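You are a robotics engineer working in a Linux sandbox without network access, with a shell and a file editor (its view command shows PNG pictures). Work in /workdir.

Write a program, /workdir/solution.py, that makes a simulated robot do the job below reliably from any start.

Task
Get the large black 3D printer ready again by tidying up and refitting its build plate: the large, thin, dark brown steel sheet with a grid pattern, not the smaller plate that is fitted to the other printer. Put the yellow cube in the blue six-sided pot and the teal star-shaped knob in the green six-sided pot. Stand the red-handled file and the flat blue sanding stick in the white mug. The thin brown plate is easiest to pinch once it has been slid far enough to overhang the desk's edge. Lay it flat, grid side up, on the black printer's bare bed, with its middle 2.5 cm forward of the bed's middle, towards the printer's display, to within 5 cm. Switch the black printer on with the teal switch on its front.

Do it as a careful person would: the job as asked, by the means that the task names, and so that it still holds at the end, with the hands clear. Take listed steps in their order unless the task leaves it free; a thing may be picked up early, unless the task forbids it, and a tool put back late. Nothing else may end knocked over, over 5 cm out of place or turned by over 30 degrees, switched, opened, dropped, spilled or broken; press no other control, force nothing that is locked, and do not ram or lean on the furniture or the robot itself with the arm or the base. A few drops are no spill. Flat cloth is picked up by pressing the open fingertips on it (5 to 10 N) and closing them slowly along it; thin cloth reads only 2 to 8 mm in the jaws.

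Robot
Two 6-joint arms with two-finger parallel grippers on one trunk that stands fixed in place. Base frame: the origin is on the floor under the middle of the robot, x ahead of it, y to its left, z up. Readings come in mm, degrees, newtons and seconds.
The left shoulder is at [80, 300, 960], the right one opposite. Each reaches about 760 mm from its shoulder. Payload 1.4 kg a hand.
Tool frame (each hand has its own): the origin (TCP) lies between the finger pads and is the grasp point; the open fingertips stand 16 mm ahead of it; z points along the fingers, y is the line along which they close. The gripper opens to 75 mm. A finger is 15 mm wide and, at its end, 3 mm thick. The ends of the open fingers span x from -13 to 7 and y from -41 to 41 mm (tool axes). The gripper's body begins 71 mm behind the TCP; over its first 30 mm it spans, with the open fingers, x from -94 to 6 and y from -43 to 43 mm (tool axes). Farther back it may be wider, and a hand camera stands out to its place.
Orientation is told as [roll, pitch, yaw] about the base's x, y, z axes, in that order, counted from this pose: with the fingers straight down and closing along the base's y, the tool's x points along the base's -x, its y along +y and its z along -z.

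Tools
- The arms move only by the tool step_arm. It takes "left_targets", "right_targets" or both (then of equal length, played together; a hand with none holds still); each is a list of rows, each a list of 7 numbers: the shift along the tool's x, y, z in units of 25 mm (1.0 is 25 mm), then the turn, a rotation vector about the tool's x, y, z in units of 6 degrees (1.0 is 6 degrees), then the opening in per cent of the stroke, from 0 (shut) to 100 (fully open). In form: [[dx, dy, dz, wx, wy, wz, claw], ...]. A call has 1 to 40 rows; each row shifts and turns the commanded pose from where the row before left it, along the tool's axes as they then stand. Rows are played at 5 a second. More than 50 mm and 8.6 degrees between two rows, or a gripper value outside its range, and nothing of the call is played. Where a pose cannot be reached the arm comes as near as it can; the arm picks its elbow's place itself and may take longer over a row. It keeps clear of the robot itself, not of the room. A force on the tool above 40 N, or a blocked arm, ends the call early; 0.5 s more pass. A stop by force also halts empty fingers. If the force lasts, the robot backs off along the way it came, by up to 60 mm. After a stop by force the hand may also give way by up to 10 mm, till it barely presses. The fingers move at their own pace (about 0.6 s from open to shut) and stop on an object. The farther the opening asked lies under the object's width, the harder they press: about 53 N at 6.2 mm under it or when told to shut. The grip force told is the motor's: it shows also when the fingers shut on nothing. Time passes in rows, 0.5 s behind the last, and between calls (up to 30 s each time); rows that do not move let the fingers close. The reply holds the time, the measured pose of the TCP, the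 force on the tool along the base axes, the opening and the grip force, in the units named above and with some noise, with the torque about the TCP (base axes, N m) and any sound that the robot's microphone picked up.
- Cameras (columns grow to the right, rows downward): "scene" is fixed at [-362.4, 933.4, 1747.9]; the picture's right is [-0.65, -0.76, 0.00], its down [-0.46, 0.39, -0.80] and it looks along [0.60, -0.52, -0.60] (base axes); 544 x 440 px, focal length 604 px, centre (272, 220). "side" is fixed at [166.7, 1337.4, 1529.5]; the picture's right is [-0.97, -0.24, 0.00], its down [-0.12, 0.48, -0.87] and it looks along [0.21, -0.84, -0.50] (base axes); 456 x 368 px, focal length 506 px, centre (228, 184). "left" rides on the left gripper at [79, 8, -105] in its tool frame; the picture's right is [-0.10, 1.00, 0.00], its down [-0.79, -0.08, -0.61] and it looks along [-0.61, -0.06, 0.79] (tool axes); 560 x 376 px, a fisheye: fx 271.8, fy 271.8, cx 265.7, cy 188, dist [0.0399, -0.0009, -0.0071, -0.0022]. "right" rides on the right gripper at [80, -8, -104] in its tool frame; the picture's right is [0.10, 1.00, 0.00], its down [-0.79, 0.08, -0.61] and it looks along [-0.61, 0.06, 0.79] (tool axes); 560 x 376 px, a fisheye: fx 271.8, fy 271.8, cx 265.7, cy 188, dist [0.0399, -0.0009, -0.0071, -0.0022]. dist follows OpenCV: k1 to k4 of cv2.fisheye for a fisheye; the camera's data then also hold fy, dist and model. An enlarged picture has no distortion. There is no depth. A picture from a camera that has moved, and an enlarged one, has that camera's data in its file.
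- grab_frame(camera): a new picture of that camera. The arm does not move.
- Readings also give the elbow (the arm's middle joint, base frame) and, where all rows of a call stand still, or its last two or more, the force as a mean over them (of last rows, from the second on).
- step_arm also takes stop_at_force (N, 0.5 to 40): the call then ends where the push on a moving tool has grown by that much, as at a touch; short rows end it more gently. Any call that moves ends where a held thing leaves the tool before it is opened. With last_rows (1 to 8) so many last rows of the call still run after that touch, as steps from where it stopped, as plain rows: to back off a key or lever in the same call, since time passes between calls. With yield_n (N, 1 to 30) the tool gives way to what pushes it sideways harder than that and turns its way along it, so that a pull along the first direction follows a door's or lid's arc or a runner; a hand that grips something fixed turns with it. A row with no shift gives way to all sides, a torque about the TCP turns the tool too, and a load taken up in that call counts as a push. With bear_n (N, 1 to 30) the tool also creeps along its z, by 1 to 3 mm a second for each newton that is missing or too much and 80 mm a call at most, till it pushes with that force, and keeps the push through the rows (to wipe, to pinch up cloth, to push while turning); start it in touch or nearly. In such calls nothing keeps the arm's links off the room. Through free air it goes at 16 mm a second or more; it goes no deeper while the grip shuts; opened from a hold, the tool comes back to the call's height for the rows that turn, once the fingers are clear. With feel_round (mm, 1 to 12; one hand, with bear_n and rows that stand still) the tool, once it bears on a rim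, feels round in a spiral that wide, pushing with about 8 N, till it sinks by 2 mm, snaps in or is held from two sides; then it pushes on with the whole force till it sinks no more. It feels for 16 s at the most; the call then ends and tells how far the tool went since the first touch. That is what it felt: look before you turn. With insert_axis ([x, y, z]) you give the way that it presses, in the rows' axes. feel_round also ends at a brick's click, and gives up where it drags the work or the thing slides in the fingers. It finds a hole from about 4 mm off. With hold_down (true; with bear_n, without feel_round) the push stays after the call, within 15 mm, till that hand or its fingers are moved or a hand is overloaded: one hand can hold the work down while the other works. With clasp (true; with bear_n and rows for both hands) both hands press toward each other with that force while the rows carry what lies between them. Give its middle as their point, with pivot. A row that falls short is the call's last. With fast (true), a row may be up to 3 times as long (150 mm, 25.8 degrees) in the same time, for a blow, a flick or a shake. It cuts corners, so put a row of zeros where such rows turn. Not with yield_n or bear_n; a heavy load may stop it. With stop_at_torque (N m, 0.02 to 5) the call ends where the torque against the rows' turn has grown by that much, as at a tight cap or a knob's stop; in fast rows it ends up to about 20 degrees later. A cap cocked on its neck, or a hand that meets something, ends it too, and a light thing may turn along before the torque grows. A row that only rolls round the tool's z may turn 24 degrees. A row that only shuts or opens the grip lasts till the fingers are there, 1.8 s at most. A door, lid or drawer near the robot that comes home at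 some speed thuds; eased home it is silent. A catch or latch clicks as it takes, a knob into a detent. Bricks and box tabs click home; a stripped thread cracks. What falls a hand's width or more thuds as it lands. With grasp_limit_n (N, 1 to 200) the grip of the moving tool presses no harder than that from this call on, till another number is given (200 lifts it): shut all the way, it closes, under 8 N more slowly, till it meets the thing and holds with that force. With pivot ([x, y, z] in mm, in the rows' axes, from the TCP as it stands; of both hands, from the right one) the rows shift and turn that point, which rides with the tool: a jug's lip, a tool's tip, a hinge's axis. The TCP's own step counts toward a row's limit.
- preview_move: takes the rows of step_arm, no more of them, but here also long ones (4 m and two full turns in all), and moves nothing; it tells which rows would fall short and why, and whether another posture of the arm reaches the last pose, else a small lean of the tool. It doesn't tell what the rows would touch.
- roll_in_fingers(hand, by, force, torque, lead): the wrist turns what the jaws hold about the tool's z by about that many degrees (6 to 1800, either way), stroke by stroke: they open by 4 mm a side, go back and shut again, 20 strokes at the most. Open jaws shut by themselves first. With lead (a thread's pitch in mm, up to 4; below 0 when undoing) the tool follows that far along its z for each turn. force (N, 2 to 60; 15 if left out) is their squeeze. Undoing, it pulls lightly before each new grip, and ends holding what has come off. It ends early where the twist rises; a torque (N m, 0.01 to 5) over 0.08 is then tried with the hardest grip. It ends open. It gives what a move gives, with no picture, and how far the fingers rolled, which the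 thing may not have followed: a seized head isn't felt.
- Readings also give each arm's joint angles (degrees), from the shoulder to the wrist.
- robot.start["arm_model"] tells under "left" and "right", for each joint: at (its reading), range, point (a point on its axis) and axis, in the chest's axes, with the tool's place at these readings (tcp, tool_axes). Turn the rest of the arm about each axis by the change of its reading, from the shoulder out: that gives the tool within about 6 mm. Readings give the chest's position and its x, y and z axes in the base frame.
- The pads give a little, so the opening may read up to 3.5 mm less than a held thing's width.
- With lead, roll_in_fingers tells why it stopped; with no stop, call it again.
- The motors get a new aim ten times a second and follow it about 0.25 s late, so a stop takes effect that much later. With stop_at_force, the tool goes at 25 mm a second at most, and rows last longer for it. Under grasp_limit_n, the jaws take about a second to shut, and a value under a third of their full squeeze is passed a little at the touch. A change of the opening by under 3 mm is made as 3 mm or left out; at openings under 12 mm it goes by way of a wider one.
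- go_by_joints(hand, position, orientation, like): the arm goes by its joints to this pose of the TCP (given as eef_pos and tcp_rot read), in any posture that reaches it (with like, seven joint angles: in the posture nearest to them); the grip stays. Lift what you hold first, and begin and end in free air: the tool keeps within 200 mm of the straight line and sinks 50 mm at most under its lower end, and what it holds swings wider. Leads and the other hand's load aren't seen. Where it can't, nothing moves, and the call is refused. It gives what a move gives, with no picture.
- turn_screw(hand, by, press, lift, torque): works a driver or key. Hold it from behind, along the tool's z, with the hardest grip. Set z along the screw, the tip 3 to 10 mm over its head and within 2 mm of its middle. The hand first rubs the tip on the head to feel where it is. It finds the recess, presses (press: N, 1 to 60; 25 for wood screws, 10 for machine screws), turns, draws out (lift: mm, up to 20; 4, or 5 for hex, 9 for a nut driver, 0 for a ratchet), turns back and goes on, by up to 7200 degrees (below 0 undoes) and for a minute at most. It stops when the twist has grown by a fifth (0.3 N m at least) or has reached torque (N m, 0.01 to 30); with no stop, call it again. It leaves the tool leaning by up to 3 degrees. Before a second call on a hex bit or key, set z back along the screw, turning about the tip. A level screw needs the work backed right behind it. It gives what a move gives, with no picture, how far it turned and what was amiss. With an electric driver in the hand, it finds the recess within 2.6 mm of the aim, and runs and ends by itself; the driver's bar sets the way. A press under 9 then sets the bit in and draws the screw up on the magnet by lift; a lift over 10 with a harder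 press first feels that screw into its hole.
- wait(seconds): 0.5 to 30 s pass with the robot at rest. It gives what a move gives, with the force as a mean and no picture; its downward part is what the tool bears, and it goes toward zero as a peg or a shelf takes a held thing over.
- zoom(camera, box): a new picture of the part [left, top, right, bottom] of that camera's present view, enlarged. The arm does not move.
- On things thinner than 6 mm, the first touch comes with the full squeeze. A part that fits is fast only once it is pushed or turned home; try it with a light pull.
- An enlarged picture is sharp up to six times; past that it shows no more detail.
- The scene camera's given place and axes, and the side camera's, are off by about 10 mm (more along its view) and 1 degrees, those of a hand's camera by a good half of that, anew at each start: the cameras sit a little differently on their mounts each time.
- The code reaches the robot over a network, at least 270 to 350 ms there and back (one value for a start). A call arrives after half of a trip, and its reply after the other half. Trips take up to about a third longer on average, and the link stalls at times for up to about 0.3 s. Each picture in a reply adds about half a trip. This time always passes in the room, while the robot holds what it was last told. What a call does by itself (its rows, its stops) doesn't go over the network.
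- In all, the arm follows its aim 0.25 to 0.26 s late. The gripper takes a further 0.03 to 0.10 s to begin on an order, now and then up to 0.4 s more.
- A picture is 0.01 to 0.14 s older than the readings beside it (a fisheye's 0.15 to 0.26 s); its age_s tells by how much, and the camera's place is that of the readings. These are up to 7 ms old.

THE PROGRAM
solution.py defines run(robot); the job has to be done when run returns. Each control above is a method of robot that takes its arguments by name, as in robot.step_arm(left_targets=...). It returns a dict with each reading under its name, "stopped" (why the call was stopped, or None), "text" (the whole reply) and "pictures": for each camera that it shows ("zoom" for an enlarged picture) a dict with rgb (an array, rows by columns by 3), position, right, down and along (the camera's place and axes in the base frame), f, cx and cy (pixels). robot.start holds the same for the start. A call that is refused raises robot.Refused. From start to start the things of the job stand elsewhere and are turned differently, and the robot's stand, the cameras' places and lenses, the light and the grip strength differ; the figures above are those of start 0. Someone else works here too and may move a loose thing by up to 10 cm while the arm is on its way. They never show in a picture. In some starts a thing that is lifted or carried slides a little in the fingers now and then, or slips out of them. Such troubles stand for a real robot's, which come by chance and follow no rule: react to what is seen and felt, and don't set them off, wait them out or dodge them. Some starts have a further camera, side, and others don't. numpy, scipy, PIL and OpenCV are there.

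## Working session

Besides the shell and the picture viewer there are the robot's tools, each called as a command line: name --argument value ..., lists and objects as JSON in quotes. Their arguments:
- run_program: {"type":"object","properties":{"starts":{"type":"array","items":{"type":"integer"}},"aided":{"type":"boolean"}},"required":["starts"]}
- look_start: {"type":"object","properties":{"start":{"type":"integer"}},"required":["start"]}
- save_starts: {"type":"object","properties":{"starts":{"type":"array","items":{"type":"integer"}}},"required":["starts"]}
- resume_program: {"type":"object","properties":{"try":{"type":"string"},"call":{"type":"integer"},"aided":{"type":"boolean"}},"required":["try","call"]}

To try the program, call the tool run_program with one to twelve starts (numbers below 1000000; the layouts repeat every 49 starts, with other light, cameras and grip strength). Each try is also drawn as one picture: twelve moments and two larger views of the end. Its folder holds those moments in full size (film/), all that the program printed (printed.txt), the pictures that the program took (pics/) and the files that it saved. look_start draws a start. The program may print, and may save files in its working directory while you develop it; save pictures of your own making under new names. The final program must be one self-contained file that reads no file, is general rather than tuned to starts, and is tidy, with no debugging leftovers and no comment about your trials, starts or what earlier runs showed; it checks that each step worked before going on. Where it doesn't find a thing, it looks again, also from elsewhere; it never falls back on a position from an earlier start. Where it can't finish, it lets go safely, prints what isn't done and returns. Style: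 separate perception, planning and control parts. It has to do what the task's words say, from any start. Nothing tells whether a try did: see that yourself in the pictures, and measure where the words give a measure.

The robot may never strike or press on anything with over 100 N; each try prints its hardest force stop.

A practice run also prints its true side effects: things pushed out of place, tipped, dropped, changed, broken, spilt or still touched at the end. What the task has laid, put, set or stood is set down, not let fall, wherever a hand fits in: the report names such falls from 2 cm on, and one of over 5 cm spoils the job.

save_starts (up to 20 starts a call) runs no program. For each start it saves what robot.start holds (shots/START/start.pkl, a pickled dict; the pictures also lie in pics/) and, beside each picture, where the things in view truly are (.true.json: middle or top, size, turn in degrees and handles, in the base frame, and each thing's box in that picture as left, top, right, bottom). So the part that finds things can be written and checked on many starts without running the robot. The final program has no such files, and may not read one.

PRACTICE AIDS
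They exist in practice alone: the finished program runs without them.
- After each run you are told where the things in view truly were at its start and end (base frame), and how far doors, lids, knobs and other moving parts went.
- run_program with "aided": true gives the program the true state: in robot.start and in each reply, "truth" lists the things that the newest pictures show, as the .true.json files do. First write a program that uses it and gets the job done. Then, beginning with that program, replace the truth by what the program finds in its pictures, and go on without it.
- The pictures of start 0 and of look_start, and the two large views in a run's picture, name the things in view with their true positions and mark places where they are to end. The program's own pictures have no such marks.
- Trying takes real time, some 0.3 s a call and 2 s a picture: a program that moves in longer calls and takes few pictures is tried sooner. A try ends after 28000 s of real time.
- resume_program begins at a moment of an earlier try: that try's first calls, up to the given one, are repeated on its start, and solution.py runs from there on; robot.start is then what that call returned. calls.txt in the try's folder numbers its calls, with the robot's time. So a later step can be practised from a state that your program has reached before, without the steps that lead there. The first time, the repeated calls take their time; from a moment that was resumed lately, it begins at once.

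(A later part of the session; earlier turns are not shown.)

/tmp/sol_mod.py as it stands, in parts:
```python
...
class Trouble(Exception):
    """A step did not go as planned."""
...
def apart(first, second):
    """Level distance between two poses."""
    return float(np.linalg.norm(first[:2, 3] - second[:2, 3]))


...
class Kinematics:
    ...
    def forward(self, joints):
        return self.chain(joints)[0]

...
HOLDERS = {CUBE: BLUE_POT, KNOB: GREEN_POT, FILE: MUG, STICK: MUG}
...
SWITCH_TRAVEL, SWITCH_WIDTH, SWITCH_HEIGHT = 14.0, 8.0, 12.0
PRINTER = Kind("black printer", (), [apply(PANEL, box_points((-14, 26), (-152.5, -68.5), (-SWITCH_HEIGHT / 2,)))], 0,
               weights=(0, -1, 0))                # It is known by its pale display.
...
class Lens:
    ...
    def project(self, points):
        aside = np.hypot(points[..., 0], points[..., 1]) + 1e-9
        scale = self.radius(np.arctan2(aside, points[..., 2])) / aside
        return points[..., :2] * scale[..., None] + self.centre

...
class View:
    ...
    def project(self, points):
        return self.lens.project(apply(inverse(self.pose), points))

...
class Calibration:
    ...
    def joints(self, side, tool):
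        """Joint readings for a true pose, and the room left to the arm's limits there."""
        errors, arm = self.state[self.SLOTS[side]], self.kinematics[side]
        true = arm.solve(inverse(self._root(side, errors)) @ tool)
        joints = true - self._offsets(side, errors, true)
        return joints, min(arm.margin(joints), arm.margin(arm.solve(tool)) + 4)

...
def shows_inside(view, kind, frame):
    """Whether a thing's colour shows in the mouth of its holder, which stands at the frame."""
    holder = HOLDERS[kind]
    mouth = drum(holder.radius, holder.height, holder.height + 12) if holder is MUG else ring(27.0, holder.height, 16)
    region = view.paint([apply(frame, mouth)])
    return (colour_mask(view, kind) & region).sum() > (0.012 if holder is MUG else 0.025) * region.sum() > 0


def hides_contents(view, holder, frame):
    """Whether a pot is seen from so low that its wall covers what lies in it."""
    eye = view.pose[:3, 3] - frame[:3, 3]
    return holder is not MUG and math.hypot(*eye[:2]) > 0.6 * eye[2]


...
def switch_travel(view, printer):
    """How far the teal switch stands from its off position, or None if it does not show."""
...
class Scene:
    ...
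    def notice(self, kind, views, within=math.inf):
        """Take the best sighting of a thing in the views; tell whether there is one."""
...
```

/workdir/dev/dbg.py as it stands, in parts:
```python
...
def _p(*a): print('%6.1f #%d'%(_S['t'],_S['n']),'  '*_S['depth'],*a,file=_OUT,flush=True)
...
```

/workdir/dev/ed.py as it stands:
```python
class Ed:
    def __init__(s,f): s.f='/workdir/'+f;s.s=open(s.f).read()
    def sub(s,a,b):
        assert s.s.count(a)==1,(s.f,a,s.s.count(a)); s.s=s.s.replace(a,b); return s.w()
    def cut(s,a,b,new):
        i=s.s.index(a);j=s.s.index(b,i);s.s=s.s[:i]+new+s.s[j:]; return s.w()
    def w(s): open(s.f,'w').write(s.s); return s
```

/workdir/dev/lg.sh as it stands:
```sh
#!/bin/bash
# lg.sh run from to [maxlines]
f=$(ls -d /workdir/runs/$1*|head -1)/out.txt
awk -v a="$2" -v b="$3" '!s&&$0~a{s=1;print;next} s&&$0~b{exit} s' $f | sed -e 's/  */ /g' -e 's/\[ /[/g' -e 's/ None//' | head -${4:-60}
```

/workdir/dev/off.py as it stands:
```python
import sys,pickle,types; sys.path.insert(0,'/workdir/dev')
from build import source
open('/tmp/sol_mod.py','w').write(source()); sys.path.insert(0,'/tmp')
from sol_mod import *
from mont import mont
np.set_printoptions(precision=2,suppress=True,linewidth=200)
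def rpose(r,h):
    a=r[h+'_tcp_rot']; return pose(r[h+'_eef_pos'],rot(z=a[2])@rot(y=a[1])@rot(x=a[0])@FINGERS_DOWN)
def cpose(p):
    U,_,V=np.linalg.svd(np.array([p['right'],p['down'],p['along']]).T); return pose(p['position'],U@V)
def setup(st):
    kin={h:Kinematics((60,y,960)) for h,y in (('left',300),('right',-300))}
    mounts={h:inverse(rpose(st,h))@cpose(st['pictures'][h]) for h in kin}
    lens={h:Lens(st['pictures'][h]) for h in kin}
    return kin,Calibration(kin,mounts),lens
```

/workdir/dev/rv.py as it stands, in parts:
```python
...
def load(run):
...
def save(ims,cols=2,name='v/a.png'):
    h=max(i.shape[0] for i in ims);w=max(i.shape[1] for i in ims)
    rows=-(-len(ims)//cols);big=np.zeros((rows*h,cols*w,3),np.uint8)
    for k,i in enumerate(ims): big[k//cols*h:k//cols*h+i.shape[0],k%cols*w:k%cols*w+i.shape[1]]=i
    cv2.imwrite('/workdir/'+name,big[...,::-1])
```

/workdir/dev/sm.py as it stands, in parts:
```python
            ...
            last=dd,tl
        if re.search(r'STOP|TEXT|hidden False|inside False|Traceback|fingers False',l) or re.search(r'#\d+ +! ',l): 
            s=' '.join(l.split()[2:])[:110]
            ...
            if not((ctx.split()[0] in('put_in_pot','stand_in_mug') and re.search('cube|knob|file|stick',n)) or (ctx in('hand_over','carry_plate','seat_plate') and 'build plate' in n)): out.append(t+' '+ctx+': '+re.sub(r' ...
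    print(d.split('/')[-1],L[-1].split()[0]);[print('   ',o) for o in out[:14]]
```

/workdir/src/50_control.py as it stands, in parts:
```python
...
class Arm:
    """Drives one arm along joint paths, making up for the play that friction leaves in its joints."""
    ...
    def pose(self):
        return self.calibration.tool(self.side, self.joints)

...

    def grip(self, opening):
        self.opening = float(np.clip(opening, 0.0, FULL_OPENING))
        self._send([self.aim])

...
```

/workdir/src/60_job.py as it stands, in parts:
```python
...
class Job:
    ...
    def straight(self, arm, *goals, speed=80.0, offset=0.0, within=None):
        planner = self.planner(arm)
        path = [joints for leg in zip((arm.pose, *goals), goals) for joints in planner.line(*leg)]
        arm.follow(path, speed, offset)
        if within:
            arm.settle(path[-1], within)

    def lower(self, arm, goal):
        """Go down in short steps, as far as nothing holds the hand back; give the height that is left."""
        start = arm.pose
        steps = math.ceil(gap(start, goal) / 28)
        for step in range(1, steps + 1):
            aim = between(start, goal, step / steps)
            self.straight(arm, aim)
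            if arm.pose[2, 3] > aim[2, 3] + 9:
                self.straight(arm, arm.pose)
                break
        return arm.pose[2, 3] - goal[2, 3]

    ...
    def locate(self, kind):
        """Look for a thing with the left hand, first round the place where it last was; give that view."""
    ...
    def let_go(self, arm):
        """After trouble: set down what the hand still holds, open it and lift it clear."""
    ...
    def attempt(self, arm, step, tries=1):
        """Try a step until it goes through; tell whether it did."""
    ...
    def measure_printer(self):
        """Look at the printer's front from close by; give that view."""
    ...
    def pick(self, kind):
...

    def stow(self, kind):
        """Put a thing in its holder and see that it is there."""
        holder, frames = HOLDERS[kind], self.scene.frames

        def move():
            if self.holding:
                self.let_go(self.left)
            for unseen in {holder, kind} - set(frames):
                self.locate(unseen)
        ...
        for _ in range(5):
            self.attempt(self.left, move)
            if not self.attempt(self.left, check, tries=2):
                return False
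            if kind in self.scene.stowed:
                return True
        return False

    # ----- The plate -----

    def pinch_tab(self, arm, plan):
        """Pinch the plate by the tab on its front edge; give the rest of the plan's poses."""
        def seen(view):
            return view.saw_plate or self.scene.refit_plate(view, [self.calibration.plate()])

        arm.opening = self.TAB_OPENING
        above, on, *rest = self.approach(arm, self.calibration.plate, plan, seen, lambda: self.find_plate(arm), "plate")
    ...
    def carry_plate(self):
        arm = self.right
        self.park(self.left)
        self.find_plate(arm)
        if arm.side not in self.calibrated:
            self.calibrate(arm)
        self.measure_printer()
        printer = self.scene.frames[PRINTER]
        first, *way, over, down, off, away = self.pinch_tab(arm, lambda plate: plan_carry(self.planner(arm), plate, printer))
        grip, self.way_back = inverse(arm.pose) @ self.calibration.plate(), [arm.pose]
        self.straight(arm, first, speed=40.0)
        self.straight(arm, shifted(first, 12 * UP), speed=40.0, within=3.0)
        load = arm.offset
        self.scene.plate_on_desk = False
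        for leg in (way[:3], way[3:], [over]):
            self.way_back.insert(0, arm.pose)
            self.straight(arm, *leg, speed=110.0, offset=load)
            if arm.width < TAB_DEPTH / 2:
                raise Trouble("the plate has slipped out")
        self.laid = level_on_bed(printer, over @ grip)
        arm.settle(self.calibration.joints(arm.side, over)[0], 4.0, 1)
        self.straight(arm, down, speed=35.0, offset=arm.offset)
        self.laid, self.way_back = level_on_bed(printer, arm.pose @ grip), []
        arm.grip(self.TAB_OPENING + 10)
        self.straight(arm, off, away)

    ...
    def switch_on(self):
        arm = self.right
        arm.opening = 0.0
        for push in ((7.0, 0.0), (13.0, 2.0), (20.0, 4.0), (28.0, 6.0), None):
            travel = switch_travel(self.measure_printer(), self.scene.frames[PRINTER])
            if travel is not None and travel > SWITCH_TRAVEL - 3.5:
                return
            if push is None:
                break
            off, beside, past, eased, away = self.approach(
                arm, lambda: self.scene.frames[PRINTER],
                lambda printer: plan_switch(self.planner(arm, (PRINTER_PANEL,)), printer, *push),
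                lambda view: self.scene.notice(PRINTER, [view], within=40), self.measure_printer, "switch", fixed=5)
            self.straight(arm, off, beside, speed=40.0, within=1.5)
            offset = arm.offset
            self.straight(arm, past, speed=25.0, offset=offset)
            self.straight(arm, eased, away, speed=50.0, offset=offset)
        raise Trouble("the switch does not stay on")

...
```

```bash
cd /workdir && dev/lg.sh 020_start207 "253.4" "switch_on" 14 | cut -c1-260; grep -B8 "253.4 .*TEXT" runs/020_start207/out.txt | sed 's/  */ /g'| cut -c1-200; echo; dev/lg.sh 020_start203 "pick file" "stand_in_mug" 40 | cut -c1-200; python3 - <<'E'
import pickle,numpy as np
np.set_printoptions(precision=1,suppress=True,linewidth=200)
J=pickle.load(open('runs/020_start207/joints.pkl','rb'))
for j in J:
    if 128<=j['n']<=138:
        print(j['n'],'q0',j['q0'],'a0',j['a0'],'\n   end',j['path'][-1],'aim',j['aim'],'q',j['q'],'off',j['offset'])
E
grep -h "travel " runs/0[12]*/out.txt | awk '$4>5{printf "%.1f ", $4}'; echo; grep -h -A1 "TRUTH portal printer power" runs/020*/out.txt | grep " st r" | sed 's/  */ /g' | awk 'NR%2==1' | cut -c1-120
```

```text
 253.4 #134 TRUTH build plate [652.0, -287.0, 893.0] -89.0 1 [885.0, 900.0]
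 253.4 #134 TEXT right hand out of reach, approached as far as the arm can: row 1 (row 1: the arm can't take that pose from this posture; short by 0.0 mm and 5.0 degrees)
 253.4 #134 grip (60.0,) r [523 -287 910] F [0 0 0] w 60.4
 255.4 #135 st r [515 -286 943] F [5 0 1] w 60.4 err [15.7 0.3 1.2] 0.4
 255.4 #135 seat_plate
 256.7 #136 TEXT right hand out of reach, approached as far as the arm can: row 1 (row 1: joint 4 at its end (1 is at the shoulder); short by 23.0 mm and 1.0 degrees)
 256.7 #136 ! the right arm did not get there: it fell short
 256.7 #136 let_go right
 257.9 #137 grip (15.0,) r [514 -286 944] F [5 0 1] w 15.0
 257.9 #137 seat_plate
 263.2 #138 tr r [473 -284 1033] F [-1 0 1] w 0.0 q [3 19 74 60 -1 1]
 263.2 #139 look 31 plate False [422. 75.2 0.8]
 263.2 #139 on bed [662.2 -292.1 886.7] (array([658.4, -287.3, 887.4]), 0.14851389677107282)
 243.7 #129 st r [ 331 -289 920] F [ 3 1 -3] w 24.4 err [-10. -2.9 0.7] 1.8
 247.2 #130 TRUTH build plate [647.0, -289.0, 905.0] -90.0 2 [893.0, 917.0] None
 247.2 #130 st r [ 519 -289 921] F [ 0 1 -2] w 24.4 err [-4.7 -2.8 4.3] 1.8
 249.2 #132 TRUTH build plate [645.0, -287.0, 894.0] -90.0 1 [884.0, 905.0] None
 249.2 #132 settle 2 [-4.6 -2.9 4.7] [-4.8 -0. -4.4]
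 251.2 #133 TRUTH build plate [652.0, -287.0, 897.0] -89.0 3 [882.0, 913.0] None
 251.2 #133 st r [ 524 -288 910] F [11 2 3] w 24.4 err [ 0.3 -1.2 16.1] 1.3
 253.4 #134 TRUTH build plate [652.0, -287.0, 893.0] -89.0 1 [885.0, 900.0] None
 253.4 #134 TEXT right hand out of reach, approached as far as the arm can: row 1 (row 1: the arm can't take that pose from this posture; short by 0.0 mm and 5.0 degrees)

 96.8 #49 pick file
 100.8 #50 tr l [437 349 817] F [7 2 -1] w 35.9 q [20 41 92 53 -16 -66]
 100.8 #51 look 16 plate True [499.8 256. 0.2]
 100.8 #51 find file 1.00 [434.8 325.9 741. ] -90
 103.7 #52 TRUTH hand file [434.0, 208.0, 747.0] -90.0 0 [741.0, 753.0]
 106.6 #55 settle 3 [-0.3 1. 1.9] [1. -0.3 1.8]
 106.6 #55 st l [436 327 761] F [-2 0 4] w 35.9 err [1. -0.3 1.8] 0.6
 107.9 #56 grip (0,) l [437 326 761] F [-2 2 5] w 0.0
 107.9 #56 ! the fingers missed the file
 107.9 #56 let_go left
 109.1 #57 grip (15.0,) l [439 326 761] F [-1 2 5] w 14.8
 111.3 #58 st l [438 337 818] F [0 0 -2] w 14.8 err [-0.6 -1.7 -0.1] 0.2
 111.3 #58 locate white mug
 115.1 #59 tr l [616 396 927] F [-7 -1 -2] w 0.0 q [9 47 55 43 1 2]
 115.1 #60 look 17 plate False [499.8 256. 0.2]
 115.1 #60 find white mug 0.93 [726.5 434.4 740. ] -9
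 115.1 #60 inside False
 115.1 #60 locate file
 118.2 #61 tr l [441 320 880] F [3 1 -2] w 0.0 q [3 38 77 66 0 1]
 118.2 #62 look 18 plate True [499.8 256.1 0.2]
 118.2 #62 find file 1.00 [433.2 253.2 741. ] -90
 118.2 #62 pick file
 122.3 #63 tr l [433 274 817] F [1 0 -1] w 35.9 q [10 36 102 46 -17 -77]
 122.3 #64 look 19 plate False [499.8 256.1 0.2]
 122.3 #64 find file 0.99 [433.3 253.4 741. ] -89
 128.2 #68 settle 3 [-1. 1.3 2. ] [2. -1.5 2. ]
 128.2 #68 st l [435 253 761] F [-2 1 4] w 36.3 err [1.9 -1.5 2. ] 0.6
 129.4 #69 TRUTH hand file [437.0, 207.0, 747.0] -90.0 0 [741.0, 753.0]
 129.4 #69 grip (0,) l [436 252 761] F [-2 1 4] w 12.9
 131.7 #70 st l [433 273 817] F [-4 -2 -1] w 12.9 | d [0.8 -3.5 -0.4] foot 795.0 el 1/1 tilt 1/1 err [-0.2 0. 0.7] 0.5
128 q0 [ 57.1  47.4  80.   48.4   7.  -34.6] a0 [ 57.   45.1  80.4  47.    4.7 -35.3] 
   end [ 34.6  18.7  96.   61.9   7.8 -56.5] aim [ 34.6  16.5  96.4  60.4   6.2 -57.2] q [ 35.   17.8  97.   62.2   7.1 -56.1] off [ 0.2 -1.5 -0.1 -1.1 -1.9 -0.4]
129 q0 [ 35.   17.8  97.   62.2   7.1 -56.1] a0 [ 34.6  16.5  96.4  60.4   6.2 -57.2] 
   end [  4.8   7.  110.5  64.8  11.3 -86.6] aim [  4.7   4.7 110.9  64.1   9.8 -87.3] q [  5.3   5.5 112.   65.5   9.8 -86. ] off [ 0.2 -1.5 -0.1 -1.1 -1.9 -0.4]
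130 q0 [  5.3   5.5 112.   65.5   9.8 -86. ] a0 [  4.7   4.7 110.9  64.1   9.8 -87.3] 
   end [  3.1  49.4  48.8  82.   11.3 -88.3] aim [  3.   48.7  48.3  81.2   9.8 -89. ] q [  3.3  49.3  48.   83.9   9.7 -88.1] off [ 0.2 -1.5 -0.1 -1.1 -1.9 -0.4]
133 q0 [  3.2  49.3  50.1  81.9  11.2 -88.1] a0 [  2.8  48.9  49.6  79.   11.4 -89.3] 
   end [  3.1  48.7  55.3  76.2  11.3 -88.3] aim [  2.7  46.7  54.8  73.2  11.6 -89.5] q [  3.   47.4  54.2  77.4  11.2 -88.4] off [-0.2 -1.2 -0.9 -2.6 -0.1 -0.9]
135 q0 [  3.1  47.5  54.   77.8  11.2 -88.3] a0 [  3.1  47.5  54.   77.8  11.2 -88.3] 
   end [  3.2  42.1  55.8  82.3  11.3 -88.2] aim [  3.4  41.3  56.3  82.6  11.7 -87.9] q [  3.2  48.6  44.1  87.9  11.2 -88.3] off 0.0
138 q0 [  3.2  48.   45.2  87.4  11.3 -88.3] a0 [  3.2  48.2  44.8  87.7  11.3 -88.4] 
   end [ 2.7 19.7 73.6 60.3 -1.2  0.1] aim [ 2.5 20.5 74.1 59.9 -1.6  0.4] q [ 2.6 19.5 73.8 60.2 -1.3  0.5] off 0.0
13.6 13.7 14.0 14.2 13.7 13.2 13.5 13.7 12.8 13.8 15.1 13.5 13.3 13.4 13.9 13.1 13.4 13.6 13.4 13.9 12.4 13.2 13.3 13.6 13.0 13.2 13.3 13.8 13.1 14.0 13.8 11.6 13.7 13.2 
 297.7 #157 st r [ 495 -116 797] F [ 3 4 -2] w 0.0 err [-1.5 5.4 -0.8] 1.1
 266.2 #139 st r [ 492 -217 798] F [ 4 2 -2] w 0.0 err [-0.3 5.9 -0.1] 1.3
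 282.8 #141 st r [ 444 -167 801] F [ 3 3 -3] w 0.0 err [0.8 5.5 2.1] 1.4
 292.4 #152 st r [ 491 -167 797] F [ 3 4 -3] w 0.0 err [-1. 4.4 1. ] 0.9
 279.4 #149 st r [ 382 -156 823] F [ 3 1 -1] w 0.0 err [1. 2. 3.4] 0.6
 263.4 #139 st r [ 444 -166 798] F [ 4 4 -2] w 0.0 err [-0.3 5.7 0. ] 1.3
```

```bash
cd /workdir && dev/lg.sh 020_start205 "pinch_tab right" "find_plate right" 30 | tail -12 | cut -c1-170; cd dev && python3 - <<'E'
from ed import Ed
j=Ed('src/60_job.py')
j.sub('''        self.straight(arm, down, speed=35.0, offset=arm.offset)
''','''        self.straight(arm, down, speed=35.0, offset=arm.offset)
        arm.relax()
''')
j.sub('''                self.straight(arm, arm.pose)
                break''','''                arm.relax()
                break''')
j.cut('    def stow(self, kind):','    # ----- The plate','''    def move_to_holder(self, kind):
        if self.holding:
            self.let_go(self.left)
        for unseen in {HOLDERS[kind], kind} - set(self.scene.frames):
            self.locate(unseen)
        self.pick(kind)
        (self.stand_in_mug if kind.is_rod else self.put_in_pot)(kind)

    def check_stowed(self, kind):
        """See whether a thing is in its holder, and else where it lies."""
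        holder, scene, frames = HOLDERS[kind], self.scene, self.scene.frames
        self.left.opening = 0.0
        if apart(frames[kind], frames[holder]) < 120:
            view = self.locate(holder)
            if shows_inside(view, kind, frames[holder]):
                return scene.stowed.add(kind)
            let_in = apart(frames[kind], frames[holder]) < holder.radius / 2
            if not scene.notice(kind, [view]) and let_in and hides_contents(view, holder, frames[holder]):
                return scene.stowed.add(kind)
        self.locate(kind)
        (scene.stowed.add if apart(frames[kind], frames[holder]) < holder.radius / 2 else scene.stowed.discard)(kind)

    def stow(self, kind):
        """Put a thing in its holder; tell whether it is there."""
        for _ in range(5):
            self.attempt(self.left, lambda: self.move_to_holder(kind))
            if not self.attempt(self.left, lambda: self.check_stowed(kind), tries=2):
                return False
            if kind in self.scene.stowed:
                return True
        return False

''')
j.sub('''        for push in ((7.0, 0.0), (13.0, 2.0), (20.0, 4.0), (28.0, 6.0), None):
            travel = switch_travel(self.measure_printer(), self.scene.frames[PRINTER])
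            if travel is not None and travel > SWITCH_TRAVEL - 3.5:
                return
''','''        for pushes, push in enumerate(((9.0, 0.0), (14.0, 2.0), (20.0, 4.0), (28.0, 6.0), None)):
            travel = switch_travel(self.measure_printer(), self.scene.frames[PRINTER])
            if travel is not None and travel > SWITCH_TRAVEL - (1.5 if pushes < 2 else 3.5):
                return
''')
c=Ed('src/50_control.py')
c.sub('''    def grip(self, opening):''','''    def relax(self):
        """Stop pressing on whatever the hand touches."""
        self._send([self.kinematics.forward(self.joints + self.PLAY * self.way)])

    def grip(self, opening):''')
open('inj.py','w').write(open('dbg.py').read()+'''
# ---- fault injection: open the fingers for a moment somewhere along a carry ----
import random
_send0=Arm._send
_INJ={}
def _send(s,aims):
    job=_S.get('job')
    if not _INJ:
        rnd=random.Random(int(s.robot.start['pictures']['left']['rgb'].sum()))
        for k in HOLDERS: _INJ[k]=[rnd.choice([1,1,2,2] if not k.is_rod else [1,1,2,3]),rnd.uniform(0.15,0.9)]
    k=job and s is job.left and job.holding
    if k and len(aims)>3:
        _INJ[k][0]-=1
        if _INJ[k][0]==0:
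            _send0(s,aims[:max(1,int(len(aims)*_INJ[k][1]))]);_p('INJECT drop',k.name,s.pose[:3,3])
            s.opening=s.width+12;_send0(s,[s.aim]);s.opening=0.0;_send0(s,[s.aim])
            raise Trouble('injected slip')
    _send0(s,aims)
Arm._send=_send
''')
Ed('dev/sm.py').sub("STOP|TEXT|","STOP|TEXT|INJECT|").sub("out[:14]","out[:22]")
E
cd .. && python3 dev/build.py dev/inj.py && python3 -c "import solution"; rm -f out.txt
```

```text
 226.5 #116 pinch_tab right 
 230.6 #117 tr r [286 64 809] F [-6 -10 0] w 50.2 q [61 51 71 59 2 -26]
 230.6 #118 look 31 plate True [425.6 63.7 0.1]
 233.7 #119 st r [287 64 758] F [0 -3 4] w 50.2 err [-1.5 0.5 3.9] 0.5
 235.1 #120 grip (0,) r [288 65 758] F [-2 -5 4] w 24.8
 237.4 #121 TRUTH build plate [407.0, 63.0, 746.0] -90.0 0 [740.0, 752.0]
 237.4 #121 STOP stopped in row 6 (right hand): the held thing left the tool; the commanded pose is now the measured one
 237.4 #121 ! the right arm did not get there: stopped in row 6 (right hand): the held thing left the tool; the commanded pose is now the measured one
 237.4 #121 let_go right
 238.7 #122 grip (15.0,) r [286 64 777] F [0 -1 0] w 14.9
 241.0 #123 st r [286 62 836] F [-1 0 -3] w 14.9 err [-0.4 -1.7 -1. ] 0.5
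 241.0 #123 carry_plate
```

run_program --starts '[210,211,212,213,214]' --aided true

```text
start 210: the program ran to its end; ended at 434 s after 231 calls; force stops 0; side effects: stick was dropped, not set down; picture: runs/021_start210/film.png
truly, at the start (base frame, mm): test cube middle [555.0, 303.0, 754.0], turned -90.0 degrees; printed plant pot middle [408.0, 560.0, 768.0], turned 54.0 degrees; printed star knob middle [555.0, 233.0, 753.0], turned -90.0 degrees; printed plant pot middle [513.0, 544.0, 768.0], turned 127.0 degrees; hand file middle [435.0, 248.0, 747.0], turned -90.0 degrees; mug middle [667.0, 472.0, 787.0], turned 167.0 degrees; sanding stick middle [490.0, 253.0, 745.0], turned -90.0 degrees; build plate middle [488.0, 223.0, 746.0], turned -90.0 degrees; portal printer bed compartment top [728.0, -290.0, 885.0], turned -90.0 degrees; portal printer power switch middle [455.0, -158.0, 794.0], slid to 0.0 (shut 0.0, open 14.0); portal printer print button middle [461.0, -345.0, 796.0], slid to -0.0 (shut 0.0, open 3.0); portal printer heat button middle [461.0, -385.0, 796.0], slid to -0.0 (shut 0.0, open 3.0); portal printer level button middle [461.0, -425.0, 796.0], slid to -0.0 (shut 0.0, open 3.0); middle desk unit top drawer middle [578.0, 232.0, 627.0], slid to 0.0 (shut 0.0, open 400.0); portal printer bed middle [740.0, -290.0, 875.0], slid to -70.0 (shut -70.0, open 90.0); filament spool middle [525.0, -668.0, 858.0], turned -172.0 degrees
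truly, at the end (base frame, mm): test cube middle [402.0, 557.0, 756.0], turned -57.0 degrees; printed plant pot middle [408.0, 558.0, 768.0], turned 54.0 degrees; printed star knob middle [546.0, 463.0, 754.0], turned -62.0 degrees; printed plant pot middle [513.0, 544.0, 768.0], turned 127.0 degrees; hand file middle [674.0, 459.0, 814.0], turned 44.0 degrees; mug middle [667.0, 472.0, 787.0], turned 167.0 degrees; sanding stick middle [620.0, 463.0, 805.0], turned 19.0 degrees; build plate middle [690.0, -291.0, 892.0], turned -89.0 degrees; portal printer bed compartment top [728.0, -290.0, 885.0], turned -90.0 degrees; portal printer level button middle [461.0, -425.0, 796.0], slid to -0.0 (shut 0.0, open 3.0); portal printer heat button middle [461.0, -385.0, 796.0], slid to -0.0 (shut 0.0, open 3.0); filament spool middle [525.0, -668.0, 858.0], turned -172.0 degrees; spool stand front roller middle [471.0, -676.0, 762.0], turned to 0.4 degrees (shut 0.0, open 360.0); portal printer print button middle [461.0, -345.0, 796.0], slid to -0.0 (shut 0.0, open 3.0); spool stand middle [525.0, -668.0, 760.0], turned -82.0 degrees
truly, parts that move: portal printer power switch slides from 0 (shut) to 14 (open) mm: 0 at the start, 0 to 14 on the way, 14 at the end; portal printer print button slides from 0 (shut) to 3 (open) mm: -0 at the start, -0 to -0 on the way, -0 at the end; portal printer heat button slides from 0 (shut) to 3 (open) mm: -0 at the start, -0 to -0 on the way, -0 at the end; portal printer level button slides from 0 (shut) to 3 (open) mm: -0 at the start, -0 to -0 on the way, -0 at the end; middle desk unit top drawer slides from 0 (shut) to 400 (open) mm: 0 at the start, 0 to 0 on the way, 0 at the end; portal printer bed slides from -70 (shut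) to 90 (open) mm: -70 at the start, -70 to -70 on the way, -70 at the end; portal printer gantry slides from 0 (shut) to 250 (open) mm: 250 at the start, 250 to 250 on the way, 250 at the end; portal printer print head slides from -135 (shut) to 135 (open) mm: 130 at the start, 130 to 130 on the way, 130 at the end
Trouble: injected slip.
Trouble: injected slip.
Trouble: the teal knob is not to be seen.
Trouble: the teal knob is not to be seen.
Trouble: injected slip.
Trouble: injected slip.
Trouble: the sanding stick is not to be seen.
Not done: the teal knob is not in the green pot.
time 433.6

start 211: the program ran to its end; ended at 409 s after 216 calls; force stops 0; side effects: none; picture: runs/021_start211/film.png
truly, at the start (base frame, mm): test cube middle [505.0, 318.0, 754.0], turned -90.0 degrees; printed plant pot middle [357.0, 443.0, 768.0], turned 93.0 degrees; printed star knob middle [505.0, 248.0, 753.0], turned -90.0 degrees; printed plant pot middle [476.0, 512.0, 768.0], turned 167.0 degrees; hand file middle [385.0, 263.0, 747.0], turned -90.0 degrees; mug middle [682.0, 406.0, 787.0], turned 14.0 degrees; sanding stick middle [440.0, 268.0, 745.0], turned -90.0 degrees; build plate middle [438.0, 238.0, 746.0], turned -90.0 degrees; portal printer bed compartment top [678.0, -290.0, 885.0], turned -90.0 degrees; portal printer power switch middle [405.0, -158.0, 794.0], slid to 0.0 (shut 0.0, open 14.0); portal printer print button middle [411.0, -345.0, 796.0], slid to -0.0 (shut 0.0, open 3.0); portal printer heat button middle [411.0, -385.0, 796.0], slid to -0.0 (shut 0.0, open 3.0); portal printer level button middle [411.0, -425.0, 796.0], slid to -0.0 (shut 0.0, open 3.0); portal printer bed middle [690.0, -290.0,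 875.0], slid to -70.0 (shut -70.0, open 90.0); desk light power switch middle [321.0, 893.0, 694.0], slid to 14.0 (shut 0.0, open 14.0); filament spool middle [475.0, -668.0, 858.0], turned -172.0 degrees
truly, at the end (base frame, mm): test cube middle [357.0, 444.0, 756.0], turned -99.0 degrees; printed plant pot middle [357.0, 443.0, 768.0], turned 93.0 degrees; printed star knob middle [472.0, 508.0, 756.0], turned -51.0 degrees; printed plant pot middle [472.0, 509.0, 768.0], turned 164.0 degrees; hand file middle [655.0, 393.0, 814.0], turned 41.0 degrees; mug middle [682.0, 406.0, 787.0], turned 14.0 degrees; sanding stick middle [660.0, 421.0, 817.0], turned 24.0 degrees; build plate middle [653.0, -289.0, 891.0], turned -90.0 degrees; portal printer bed compartment top [678.0, -290.0, 885.0], turned -90.0 degrees; portal printer level button middle [411.0, -425.0, 796.0], slid to -0.0 (shut 0.0, open 3.0); filament spool middle [475.0, -668.0, 858.0], turned -172.0 degrees; portal printer heat button middle [411.0, -385.0, 796.0], slid to -0.0 (shut 0.0, open 3.0); spool stand front roller middle [421.0, -676.0, 762.0], turned to 0.4 degrees (shut 0.0, open 360.0); portal printer print button middle [411.0, -345.0, 796.0], slid to -0.0 (shut 0.0, open 3.0); spool stand middle [475.0, -668.0, 760.0], turned -82.0 degrees; portal printer print head middle [599.0, -420.0, 1198.0], slid to 130.0 (shut -135.0, open 135.0)
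truly, parts that move: portal printer power switch slides from 0 (shut) to 14 (open) mm: 0 at the start, 0 to 14 on the way, 14 at the end; portal printer print button slides from 0 (shut) to 3 (open) mm: -0 at the start, -0 to -0 on the way, -0 at the end; portal printer heat button slides from 0 (shut) to 3 (open) mm: -0 at the start, -0 to -0 on the way, -0 at the end; portal printer level button slides from 0 (shut) to 3 (open) mm: -0 at the start, -0 to -0 on the way, -0 at the end; portal printer bed slides from -70 (shut) to 90 (open) mm: -70 at the start, -70 to -70 on the way, -70 at the end; desk light power switch slides from 0 (shut) to 14 (open) mm: 14 at the start, 14 to 14 on the way, 14 at the end; portal printer gantry slides from 0 (shut) to 250 (open) mm: 250 at the start, 250 to 250 on the way, 250 at the end; portal printer print head slides from -135 (shut) to 135 (open) mm: 130 at the start, 130 to 130 on the way, 130 at the end
Trouble: injected slip.
Trouble: injected slip.
Trouble: injected slip.
Trouble: injected slip.
Trouble: the sanding stick cannot be stood up as it is held.
All done.
time 408.3

start 212: the program ran to its end; ended at 341 s after 189 calls; force stops 0; side effects: none; picture: runs/021_start212/film.png
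truly, at the start (base frame, mm): test cube middle [505.0, 295.0, 754.0], turned -90.0 degrees; printed plant pot middle [382.0, 472.0, 768.0], turned 110.0 degrees; printed star knob middle [505.0, 225.0, 753.0], turned -90.0 degrees; printed plant pot middle [472.0, 482.0, 768.0], turned -83.0 degrees; hand file middle [385.0, 240.0, 747.0], turned -90.0 degrees; mug middle [606.0, 452.0, 787.0], turned -63.0 degrees; sanding stick middle [440.0, 245.0, 745.0], turned -90.0 degrees; build plate middle [438.0, 215.0, 746.0], turned -90.0 degrees; portal printer bed compartment top [678.0, -340.0, 885.0], turned -90.0 degrees; portal printer power switch middle [405.0, -208.0, 794.0], slid to 0.0 (shut 0.0, open 14.0); portal printer print button middle [411.0, -395.0, 796.0], slid to -0.0 (shut 0.0, open 3.0); portal printer heat button middle [411.0, -435.0, 796.0], slid to -0.0 (shut 0.0, open 3.0); portal printer level button middle [411.0, -475.0, 796.0], slid to -0.0 (shut 0.0, open 3.0); portal printer bed middle [690.0, -340.0, 875.0], slid to -70.0 (shut -70.0, open 90.0); middle desk unit top drawer middle [528.0, 182.0, 627.0], slid to 0.0 (shut 0.0, open 400.0); portal printer gantry middle [618.0, -357.0, 1195.0], slid to 250.0 (shut 0.0, open 250.0)
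truly, at the end (base frame, mm): test cube middle [385.0, 472.0, 756.0], turned 130.0 degrees; printed plant pot middle [379.0, 470.0, 768.0], turned 112.0 degrees; printed star knob middle [471.0, 480.0, 756.0], turned -57.0 degrees; printed plant pot middle [471.0, 480.0, 768.0], turned -82.0 degrees; hand file middle [614.0, 463.0, 817.0], turned 135.0 degrees; mug middle [606.0, 452.0, 787.0], turned -63.0 degrees; sanding stick middle [594.0, 452.0, 817.0], turned -43.0 degrees; build plate middle [648.0, -341.0, 891.0], turned -89.0 degrees; portal printer bed compartment top [678.0, -340.0, 885.0], turned -90.0 degrees; portal printer power switch middle [405.0, -222.0, 794.0], slid to 14.0 (shut 0.0, open 14.0); portal printer level button middle [411.0, -475.0, 796.0], slid to -0.0 (shut 0.0, open 3.0); portal printer heat button middle [411.0, -435.0, 796.0], slid to -0.0 (shut 0.0, open 3.0); portal printer print button middle [411.0, -395.0, 796.0], slid to -0.0 (shut 0.0, open 3.0); filament spool middle [475.0, -718.0, 858.0], turned -172.0 degrees; spool stand middle [475.0, -718.0, 760.0], turned -82.0 degrees; portal printer print head middle [599.0, -470.0, 1198.0], slid to 130.0 (shut -135.0, open 135.0)
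truly, parts that move: portal printer power switch slides from 0 (shut) to 14 (open) mm: 0 at the start, 0 to 14 on the way, 14 at the end; portal printer print button slides from 0 (shut) to 3 (open) mm: -0 at the start, -0 to -0 on the way, -0 at the end; portal printer heat button slides from 0 (shut) to 3 (open) mm: -0 at the start, -0 to -0 on the way, -0 at the end; portal printer level button slides from 0 (shut) to 3 (open) mm: -0 at the start, -0 to -0 on the way, -0 at the end; portal printer bed slides from -70 (shut) to 90 (open) mm: -70 at the start, -70 to -70 on the way, -70 at the end; middle desk unit top drawer slides from 0 (shut) to 400 (open) mm: 0 at the start, 0 to 0 on the way, 0 at the end; portal printer gantry slides from 0 (shut) to 250 (open) mm: 250 at the start, 250 to 250 on the way, 250 at the end; portal printer print head slides from -135 (shut) to 135 (open) mm: 130 at the start, 130 to 130 on the way, 130 at the end
Trouble: injected slip.
Trouble: injected slip.
Trouble: injected slip.
Trouble: injected slip.
All done.
time 340.3

start 213: the program ran to its end; ended at 389 s after 225 calls; force stops 0; side effects: none; picture: runs/021_start213/film.png
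truly, at the start (base frame, mm): test cube middle [505.0, 300.0, 754.0], turned -90.0 degrees; printed plant pot middle [356.0, 433.0, 768.0], turned 107.0 degrees; printed star knob middle [505.0, 230.0, 753.0], turned -90.0 degrees; printed plant pot middle [490.0, 512.0, 768.0], turned -86.0 degrees; hand file middle [385.0, 245.0, 747.0], turned -90.0 degrees; mug middle [605.0, 579.0, 787.0], turned 125.0 degrees; sanding stick middle [440.0, 250.0, 745.0], turned -90.0 degrees; build plate middle [438.0, 220.0, 746.0], turned -90.0 degrees; portal printer bed compartment top [678.0, -290.0, 885.0], turned -90.0 degrees; portal printer power switch middle [405.0, -158.0, 794.0], slid to 0.0 (shut 0.0, open 14.0); portal printer print button middle [411.0, -345.0, 796.0], slid to -0.0 (shut 0.0, open 3.0); portal printer heat button middle [411.0, -385.0, 796.0], slid to -0.0 (shut 0.0, open 3.0); portal printer level button middle [411.0, -425.0, 796.0], slid to -0.0 (shut 0.0, open 3.0); portal printer bed middle [690.0, -290.0, 875.0], slid to -70.0 (shut -70.0, open 90.0); middle desk unit top drawer middle [528.0, 232.0, 627.0], slid to 0.0 (shut 0.0, open 400.0); filament spool middle [475.0, -668.0, 858.0], turned -172.0 degrees
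truly, at the end (base frame, mm): test cube middle [353.0, 432.0, 756.0], turned -64.0 degrees; printed plant pot middle [356.0, 433.0, 768.0], turned 107.0 degrees; printed star knob middle [490.0, 512.0, 756.0], turned -52.0 degrees; printed plant pot middle [490.0, 512.0, 768.0], turned -86.0 degrees; hand file middle [613.0, 551.0, 814.0], turned 87.0 degrees; mug middle [605.0, 579.0, 787.0], turned 125.0 degrees; sanding stick middle [511.0, 609.0, 749.0], turned 48.0 degrees; build plate middle [650.0, -289.0, 891.0], turned -90.0 degrees; portal printer bed compartment top [678.0, -290.0, 885.0], turned -90.0 degrees; portal printer level button middle [411.0, -425.0, 796.0], slid to -0.0 (shut 0.0, open 3.0); filament spool middle [475.0, -668.0, 858.0], turned -172.0 degrees; portal printer heat button middle [411.0, -385.0, 796.0], slid to -0.0 (shut 0.0, open 3.0); spool stand front roller middle [421.0, -676.0, 762.0], turned to 0.4 degrees (shut 0.0, open 360.0); portal printer print button middle [411.0, -345.0, 796.0], slid to -0.0 (shut 0.0, open 3.0); spool stand middle [475.0, -668.0, 760.0], turned -82.0 degrees; portal printer print head middle [599.0, -420.0, 1198.0], slid to 130.0 (shut -135.0, open 135.0)
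truly, parts that move: portal printer power switch slides from 0 (shut) to 14 (open) mm: 0 at the start, 0 to 13.6 on the way, 13.6 at the end; portal printer print button slides from 0 (shut) to 3 (open) mm: -0 at the start, -0 to -0 on the way, -0 at the end; portal printer heat button slides from 0 (shut) to 3 (open) mm: -0 at the start, -0 to -0 on the way, -0 at the end; portal printer level button slides from 0 (shut) to 3 (open) mm: -0 at the start, -0 to -0 on the way, -0 at the end; portal printer bed slides from -70 (shut) to 90 (open) mm: -70 at the start, -70 to -70 on the way, -70 at the end; middle desk unit top drawer slides from 0 (shut) to 400 (open) mm: 0 at the start, 0 to 0 on the way, 0 at the end; portal printer gantry slides from 0 (shut) to 250 (open) mm: 250 at the start, 250 to 250 on the way, 250 at the end; portal printer print head slides from -135 (shut) to 135 (open) mm: 130 at the start, 130 to 130 on the way, 130 at the end
Trouble: injected slip.
Trouble: injected slip.
Trouble: injected slip.
Trouble: injected slip.
Trouble: the sanding stick is not to be seen.
Trouble: the sanding stick is not to be seen.
Not done: the sanding stick is not in the white mug.
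time 388.8

start 214: the program ran to its end; ended at 380 s after 214 calls; force stops 0; side effects: none; picture: runs/021_start214/film.png
truly, at the start (base frame, mm): test cube middle [505.0, 277.0, 754.0], turned -90.0 degrees; printed plant pot middle [356.0, 530.0, 768.0], turned -42.0 degrees; printed star knob middle [505.0, 207.0, 753.0], turned -90.0 degrees; printed plant pot middle [465.0, 479.0, 768.0], turned 148.0 degrees; hand file middle [385.0, 222.0, 747.0], turned -90.0 degrees; mug middle [682.0, 381.0, 787.0], turned -81.0 degrees; sanding stick middle [440.0, 227.0, 745.0], turned -90.0 degrees; build plate middle [438.0, 197.0, 746.0], turned -90.0 degrees; portal printer bed compartment top [678.0, -340.0, 885.0], turned -90.0 degrees; portal printer power switch middle [405.0, -208.0, 794.0], slid to 0.0 (shut 0.0, open 14.0); portal printer print button middle [411.0, -395.0, 796.0], slid to -0.0 (shut 0.0, open 3.0); portal printer heat button middle [411.0, -435.0, 796.0], slid to -0.0 (shut 0.0, open 3.0); portal printer level button middle [411.0, -475.0, 796.0], slid to -0.0 (shut 0.0, open 3.0); portal printer bed middle [690.0, -340.0, 875.0], slid to -70.0 (shut -70.0, open 90.0); middle desk unit top drawer middle [528.0, 182.0, 627.0], slid to 0.0 (shut 0.0, open 400.0); left desk unit top drawer middle [528.0, 550.0, 627.0], slid to 0.0 (shut 0.0, open 400.0)
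truly, at the end (base frame, mm): test cube middle [354.0, 528.0, 756.0], turned -52.0 degrees; printed plant pot middle [356.0, 530.0, 768.0], turned -42.0 degrees; printed star knob middle [467.0, 474.0, 763.0], turned 24.0 degrees; printed plant pot middle [465.0, 479.0, 768.0], turned 148.0 degrees; hand file middle [687.0, 411.0, 817.0], turned -120.0 degrees; mug middle [682.0, 381.0, 787.0], turned -81.0 degrees; sanding stick middle [672.0, 422.0, 815.0], turned 41.0 degrees; build plate middle [654.0, -339.0, 891.0], turned -90.0 degrees; portal printer bed compartment top [678.0, -340.0, 885.0], turned -90.0 degrees; portal printer power switch middle [405.0, -222.0, 794.0], slid to 14.0 (shut 0.0, open 14.0); portal printer level button middle [411.0, -475.0, 796.0], slid to -0.0 (shut 0.0, open 3.0); portal printer heat button middle [411.0, -435.0, 796.0], slid to -0.0 (shut 0.0, open 3.0); portal printer print button middle [411.0, -395.0, 796.0], slid to -0.0 (shut 0.0, open 3.0); filament spool middle [475.0, -718.0, 858.0], turned -172.0 degrees; spool stand middle [475.0, -718.0, 760.0], turned -82.0 degrees; portal printer print head middle [599.0, -470.0, 1198.0], slid to 130.0 (shut -135.0, open 135.0)
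truly, parts that move: portal printer power switch slides from 0 (shut) to 14 (open) mm: 0 at the start, 0 to 14 on the way, 14 at the end; portal printer print button slides from 0 (shut) to 3 (open) mm: -0 at the start, -0 to -0 on the way, -0 at the end; portal printer heat button slides from 0 (shut) to 3 (open) mm: -0 at the start, -0 to -0 on the way, -0 at the end; portal printer level button slides from 0 (shut) to 3 (open) mm: -0 at the start, -0 to -0 on the way, -0 at the end; portal printer bed slides from -70 (shut) to 90 (open) mm: -70 at the start, -70 to -70 on the way, -70 at the end; middle desk unit top drawer slides from 0 (shut) to 400 (open) mm: 0 at the start, 0 to 0 on the way, 0 at the end; left desk unit top drawer slides from 0 (shut) to 400 (open) mm: 0 at the start, 0 to 0 on the way, 0 at the end; portal printer gantry slides from 0 (shut) to 250 (open) mm: 250 at the start, 250 to 250 on the way, 250 at the end
Trouble: injected slip.
Trouble: injected slip.
Trouble: injected slip.
Trouble: injected slip.
All done.
time 379.1
```

```bash
cd /workdir && python3 dev/sm.py 021_start210 021_start213 | grep -v slip | cut -c1-150; grep -A14 "INJECT drop teal" runs/021_start210/out.txt | grep "look\|find" | cut -c1-100;  grep -A24 "INJECT drop sand" runs/021_start210/out.txt | grep "look\|find\|inside" | cut -c1-100; grep -A24 "INJECT drop sand" runs/021_start213/out.txt | grep "look\|find\|inside" | cut -c1-100
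```

```text
021_start210 433.6
    56.1 pick yellow cube: test cube [566, 331, 754] -85 0 [741, 766]
    62.6 pick yellow cube: test cube [566, 328, 754] -85 1 [741, 767]
    63.6 INJECT drop yellow cube [554.8 325.7 769.9]
    73.3 pick yellow cube: test cube [570, 329, 754] -84 0 [741, 766]
    98.7 put_in_pot yellow cube: printed plant pot7 [408, 558, 768] 54 0 [740, 796]
    109.2 pick teal knob: printed star knob [555, 230, 753] -89 0 [741, 766]
    113.7 INJECT drop teal knob [531. 447.4 868.2]
    115.0 TEXT heard: thud
    119.7 inside False
    151.5 ! the teal knob is not to be seen
    156.6 inside False
    188.0 ! the teal knob is not to be seen
    202.0 INJECT drop file [431.1 301.7 794.8]
    223.1 pick file: hand file [436, 258, 747] -90 0 [741, 753]
    277.0 INJECT drop sanding stick [ 577.7 451.6 1049.7]
    279.1 TEXT heard: thud
    284.7 inside False
021_start213 388.8
    64.0 INJECT drop yellow cube [471. 305.2 821.5]
    102.0 INJECT drop teal knob [494.9 301.4 840.6]
    134.9 pick file: hand file [371, 187, 747] -91 0 [741, 753]
    134.9 pick file: hand file [369, 182, 747] -91 0 [741, 753]
    145.7 INJECT drop file [367.7 240.9 796.9]
    218.2 INJECT drop sanding stick [506.3 594.7 954.4]
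    219.4 TEXT heard: thud
    224.2 inside False
    252.9 ! the sanding stick is not to be seen
    256.9 inside False
    285.5 ! the sanding stick is not to be seen
 119.7 #62    look 16 plate True [496.3 219.6  -0.2]
 119.7 #62      find green pot 0.84 [510.2 540.9 739.9] 38
 123.1 #64    look 17 plate True [496.3 219.6  -0.2]
 126.3 #66    look 18 plate True [496.3 219.6  -0.2]
 284.7 #154    look 44 plate False [496.9 219.5  -0.3]
 284.7 #154      find white mug 0.39 [681.1 462.9 740. ] 5
 284.7 #154    inside False
 284.7 #154    find sanding stick 0.53 [658.6 475.3 741. ] 17
 289.3 #156    look 45 plate False [496.9 219.5  -0.3]
 292.0 #158    look 46 plate False [496.9 219.5  -0.3]
 295.4 #160    look 47 plate True [496.9 219.5  -0.3]
 299.0 #162    look 48 plate True [496.9 219.5  -0.2]
 299.0 #162      find sanding stick 0.33 [654.7 473.7 741. ] 21
 302.2 #164    look 49 plate True [497.  219.5  -0.3]
 224.2 #132    look 28 plate False [449.2 218.3  -0.7]
 224.2 #132      find white mug 0.74 [618.5 560.3 740.1] 0
 224.2 #132    inside False
 226.8 #134    look 29 plate False [449.2 218.3  -0.7]
 229.5 #136    look 30 plate False [449.2 218.3  -0.7]
 233.4 #138    look 31 plate True [449.4 218.2  -0.8]
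 236.7 #140    look 32 plate True [449.5 218.2  -0.8]
 239.5 #142    look 33 plate True [449.6 218.2  -0.8]
 242.8 #144    look 34 plate True [449.6 218.2  -0.8]
```

```bash
cd /workdir/dev && python3 - <<'E'
from rv import *
ims=[]
for run,i,tn in (('021_start210',16,'printed star knob'),('021_start210',17,'printed star knob'),('021_start210',44,'sanding stick'),('021_start213',28,'sanding stick'),('021_start213',29,'sanding stick'),('021_start213',30,'sanding stick')):
    v=load(run).view(i);t=v.truth[tn];print(t['centre'],t['tilt'],t['foot_top_z'])
    c=v.project(np.array(t['centre'])).astype(int)
    x0,y0=np.clip(c[0]-90,0,380),np.clip(c[1]-90,0,196)
    ims.append(cv2.resize(v.raw[y0:y0+180,x0:x0+180],None,fx=2.4,fy=2.4,interpolation=cv2.INTER_CUBIC))
save(ims,3)
E
```

```text
[546.0, 463.0, 754.0] 134 [732.0, 776.0]
[546.0, 463.0, 754.0] 134 [732.0, 776.0]
[596.0, 460.0, 810.0] 90 [740.0, 880.0]
[511.0, 609.0, 749.0] 90 [740.0, 758.0]
[511.0, 609.0, 749.0] 90 [740.0, 758.0]
[511.0, 609.0, 749.0] 90 [740.0, 758.0]
```

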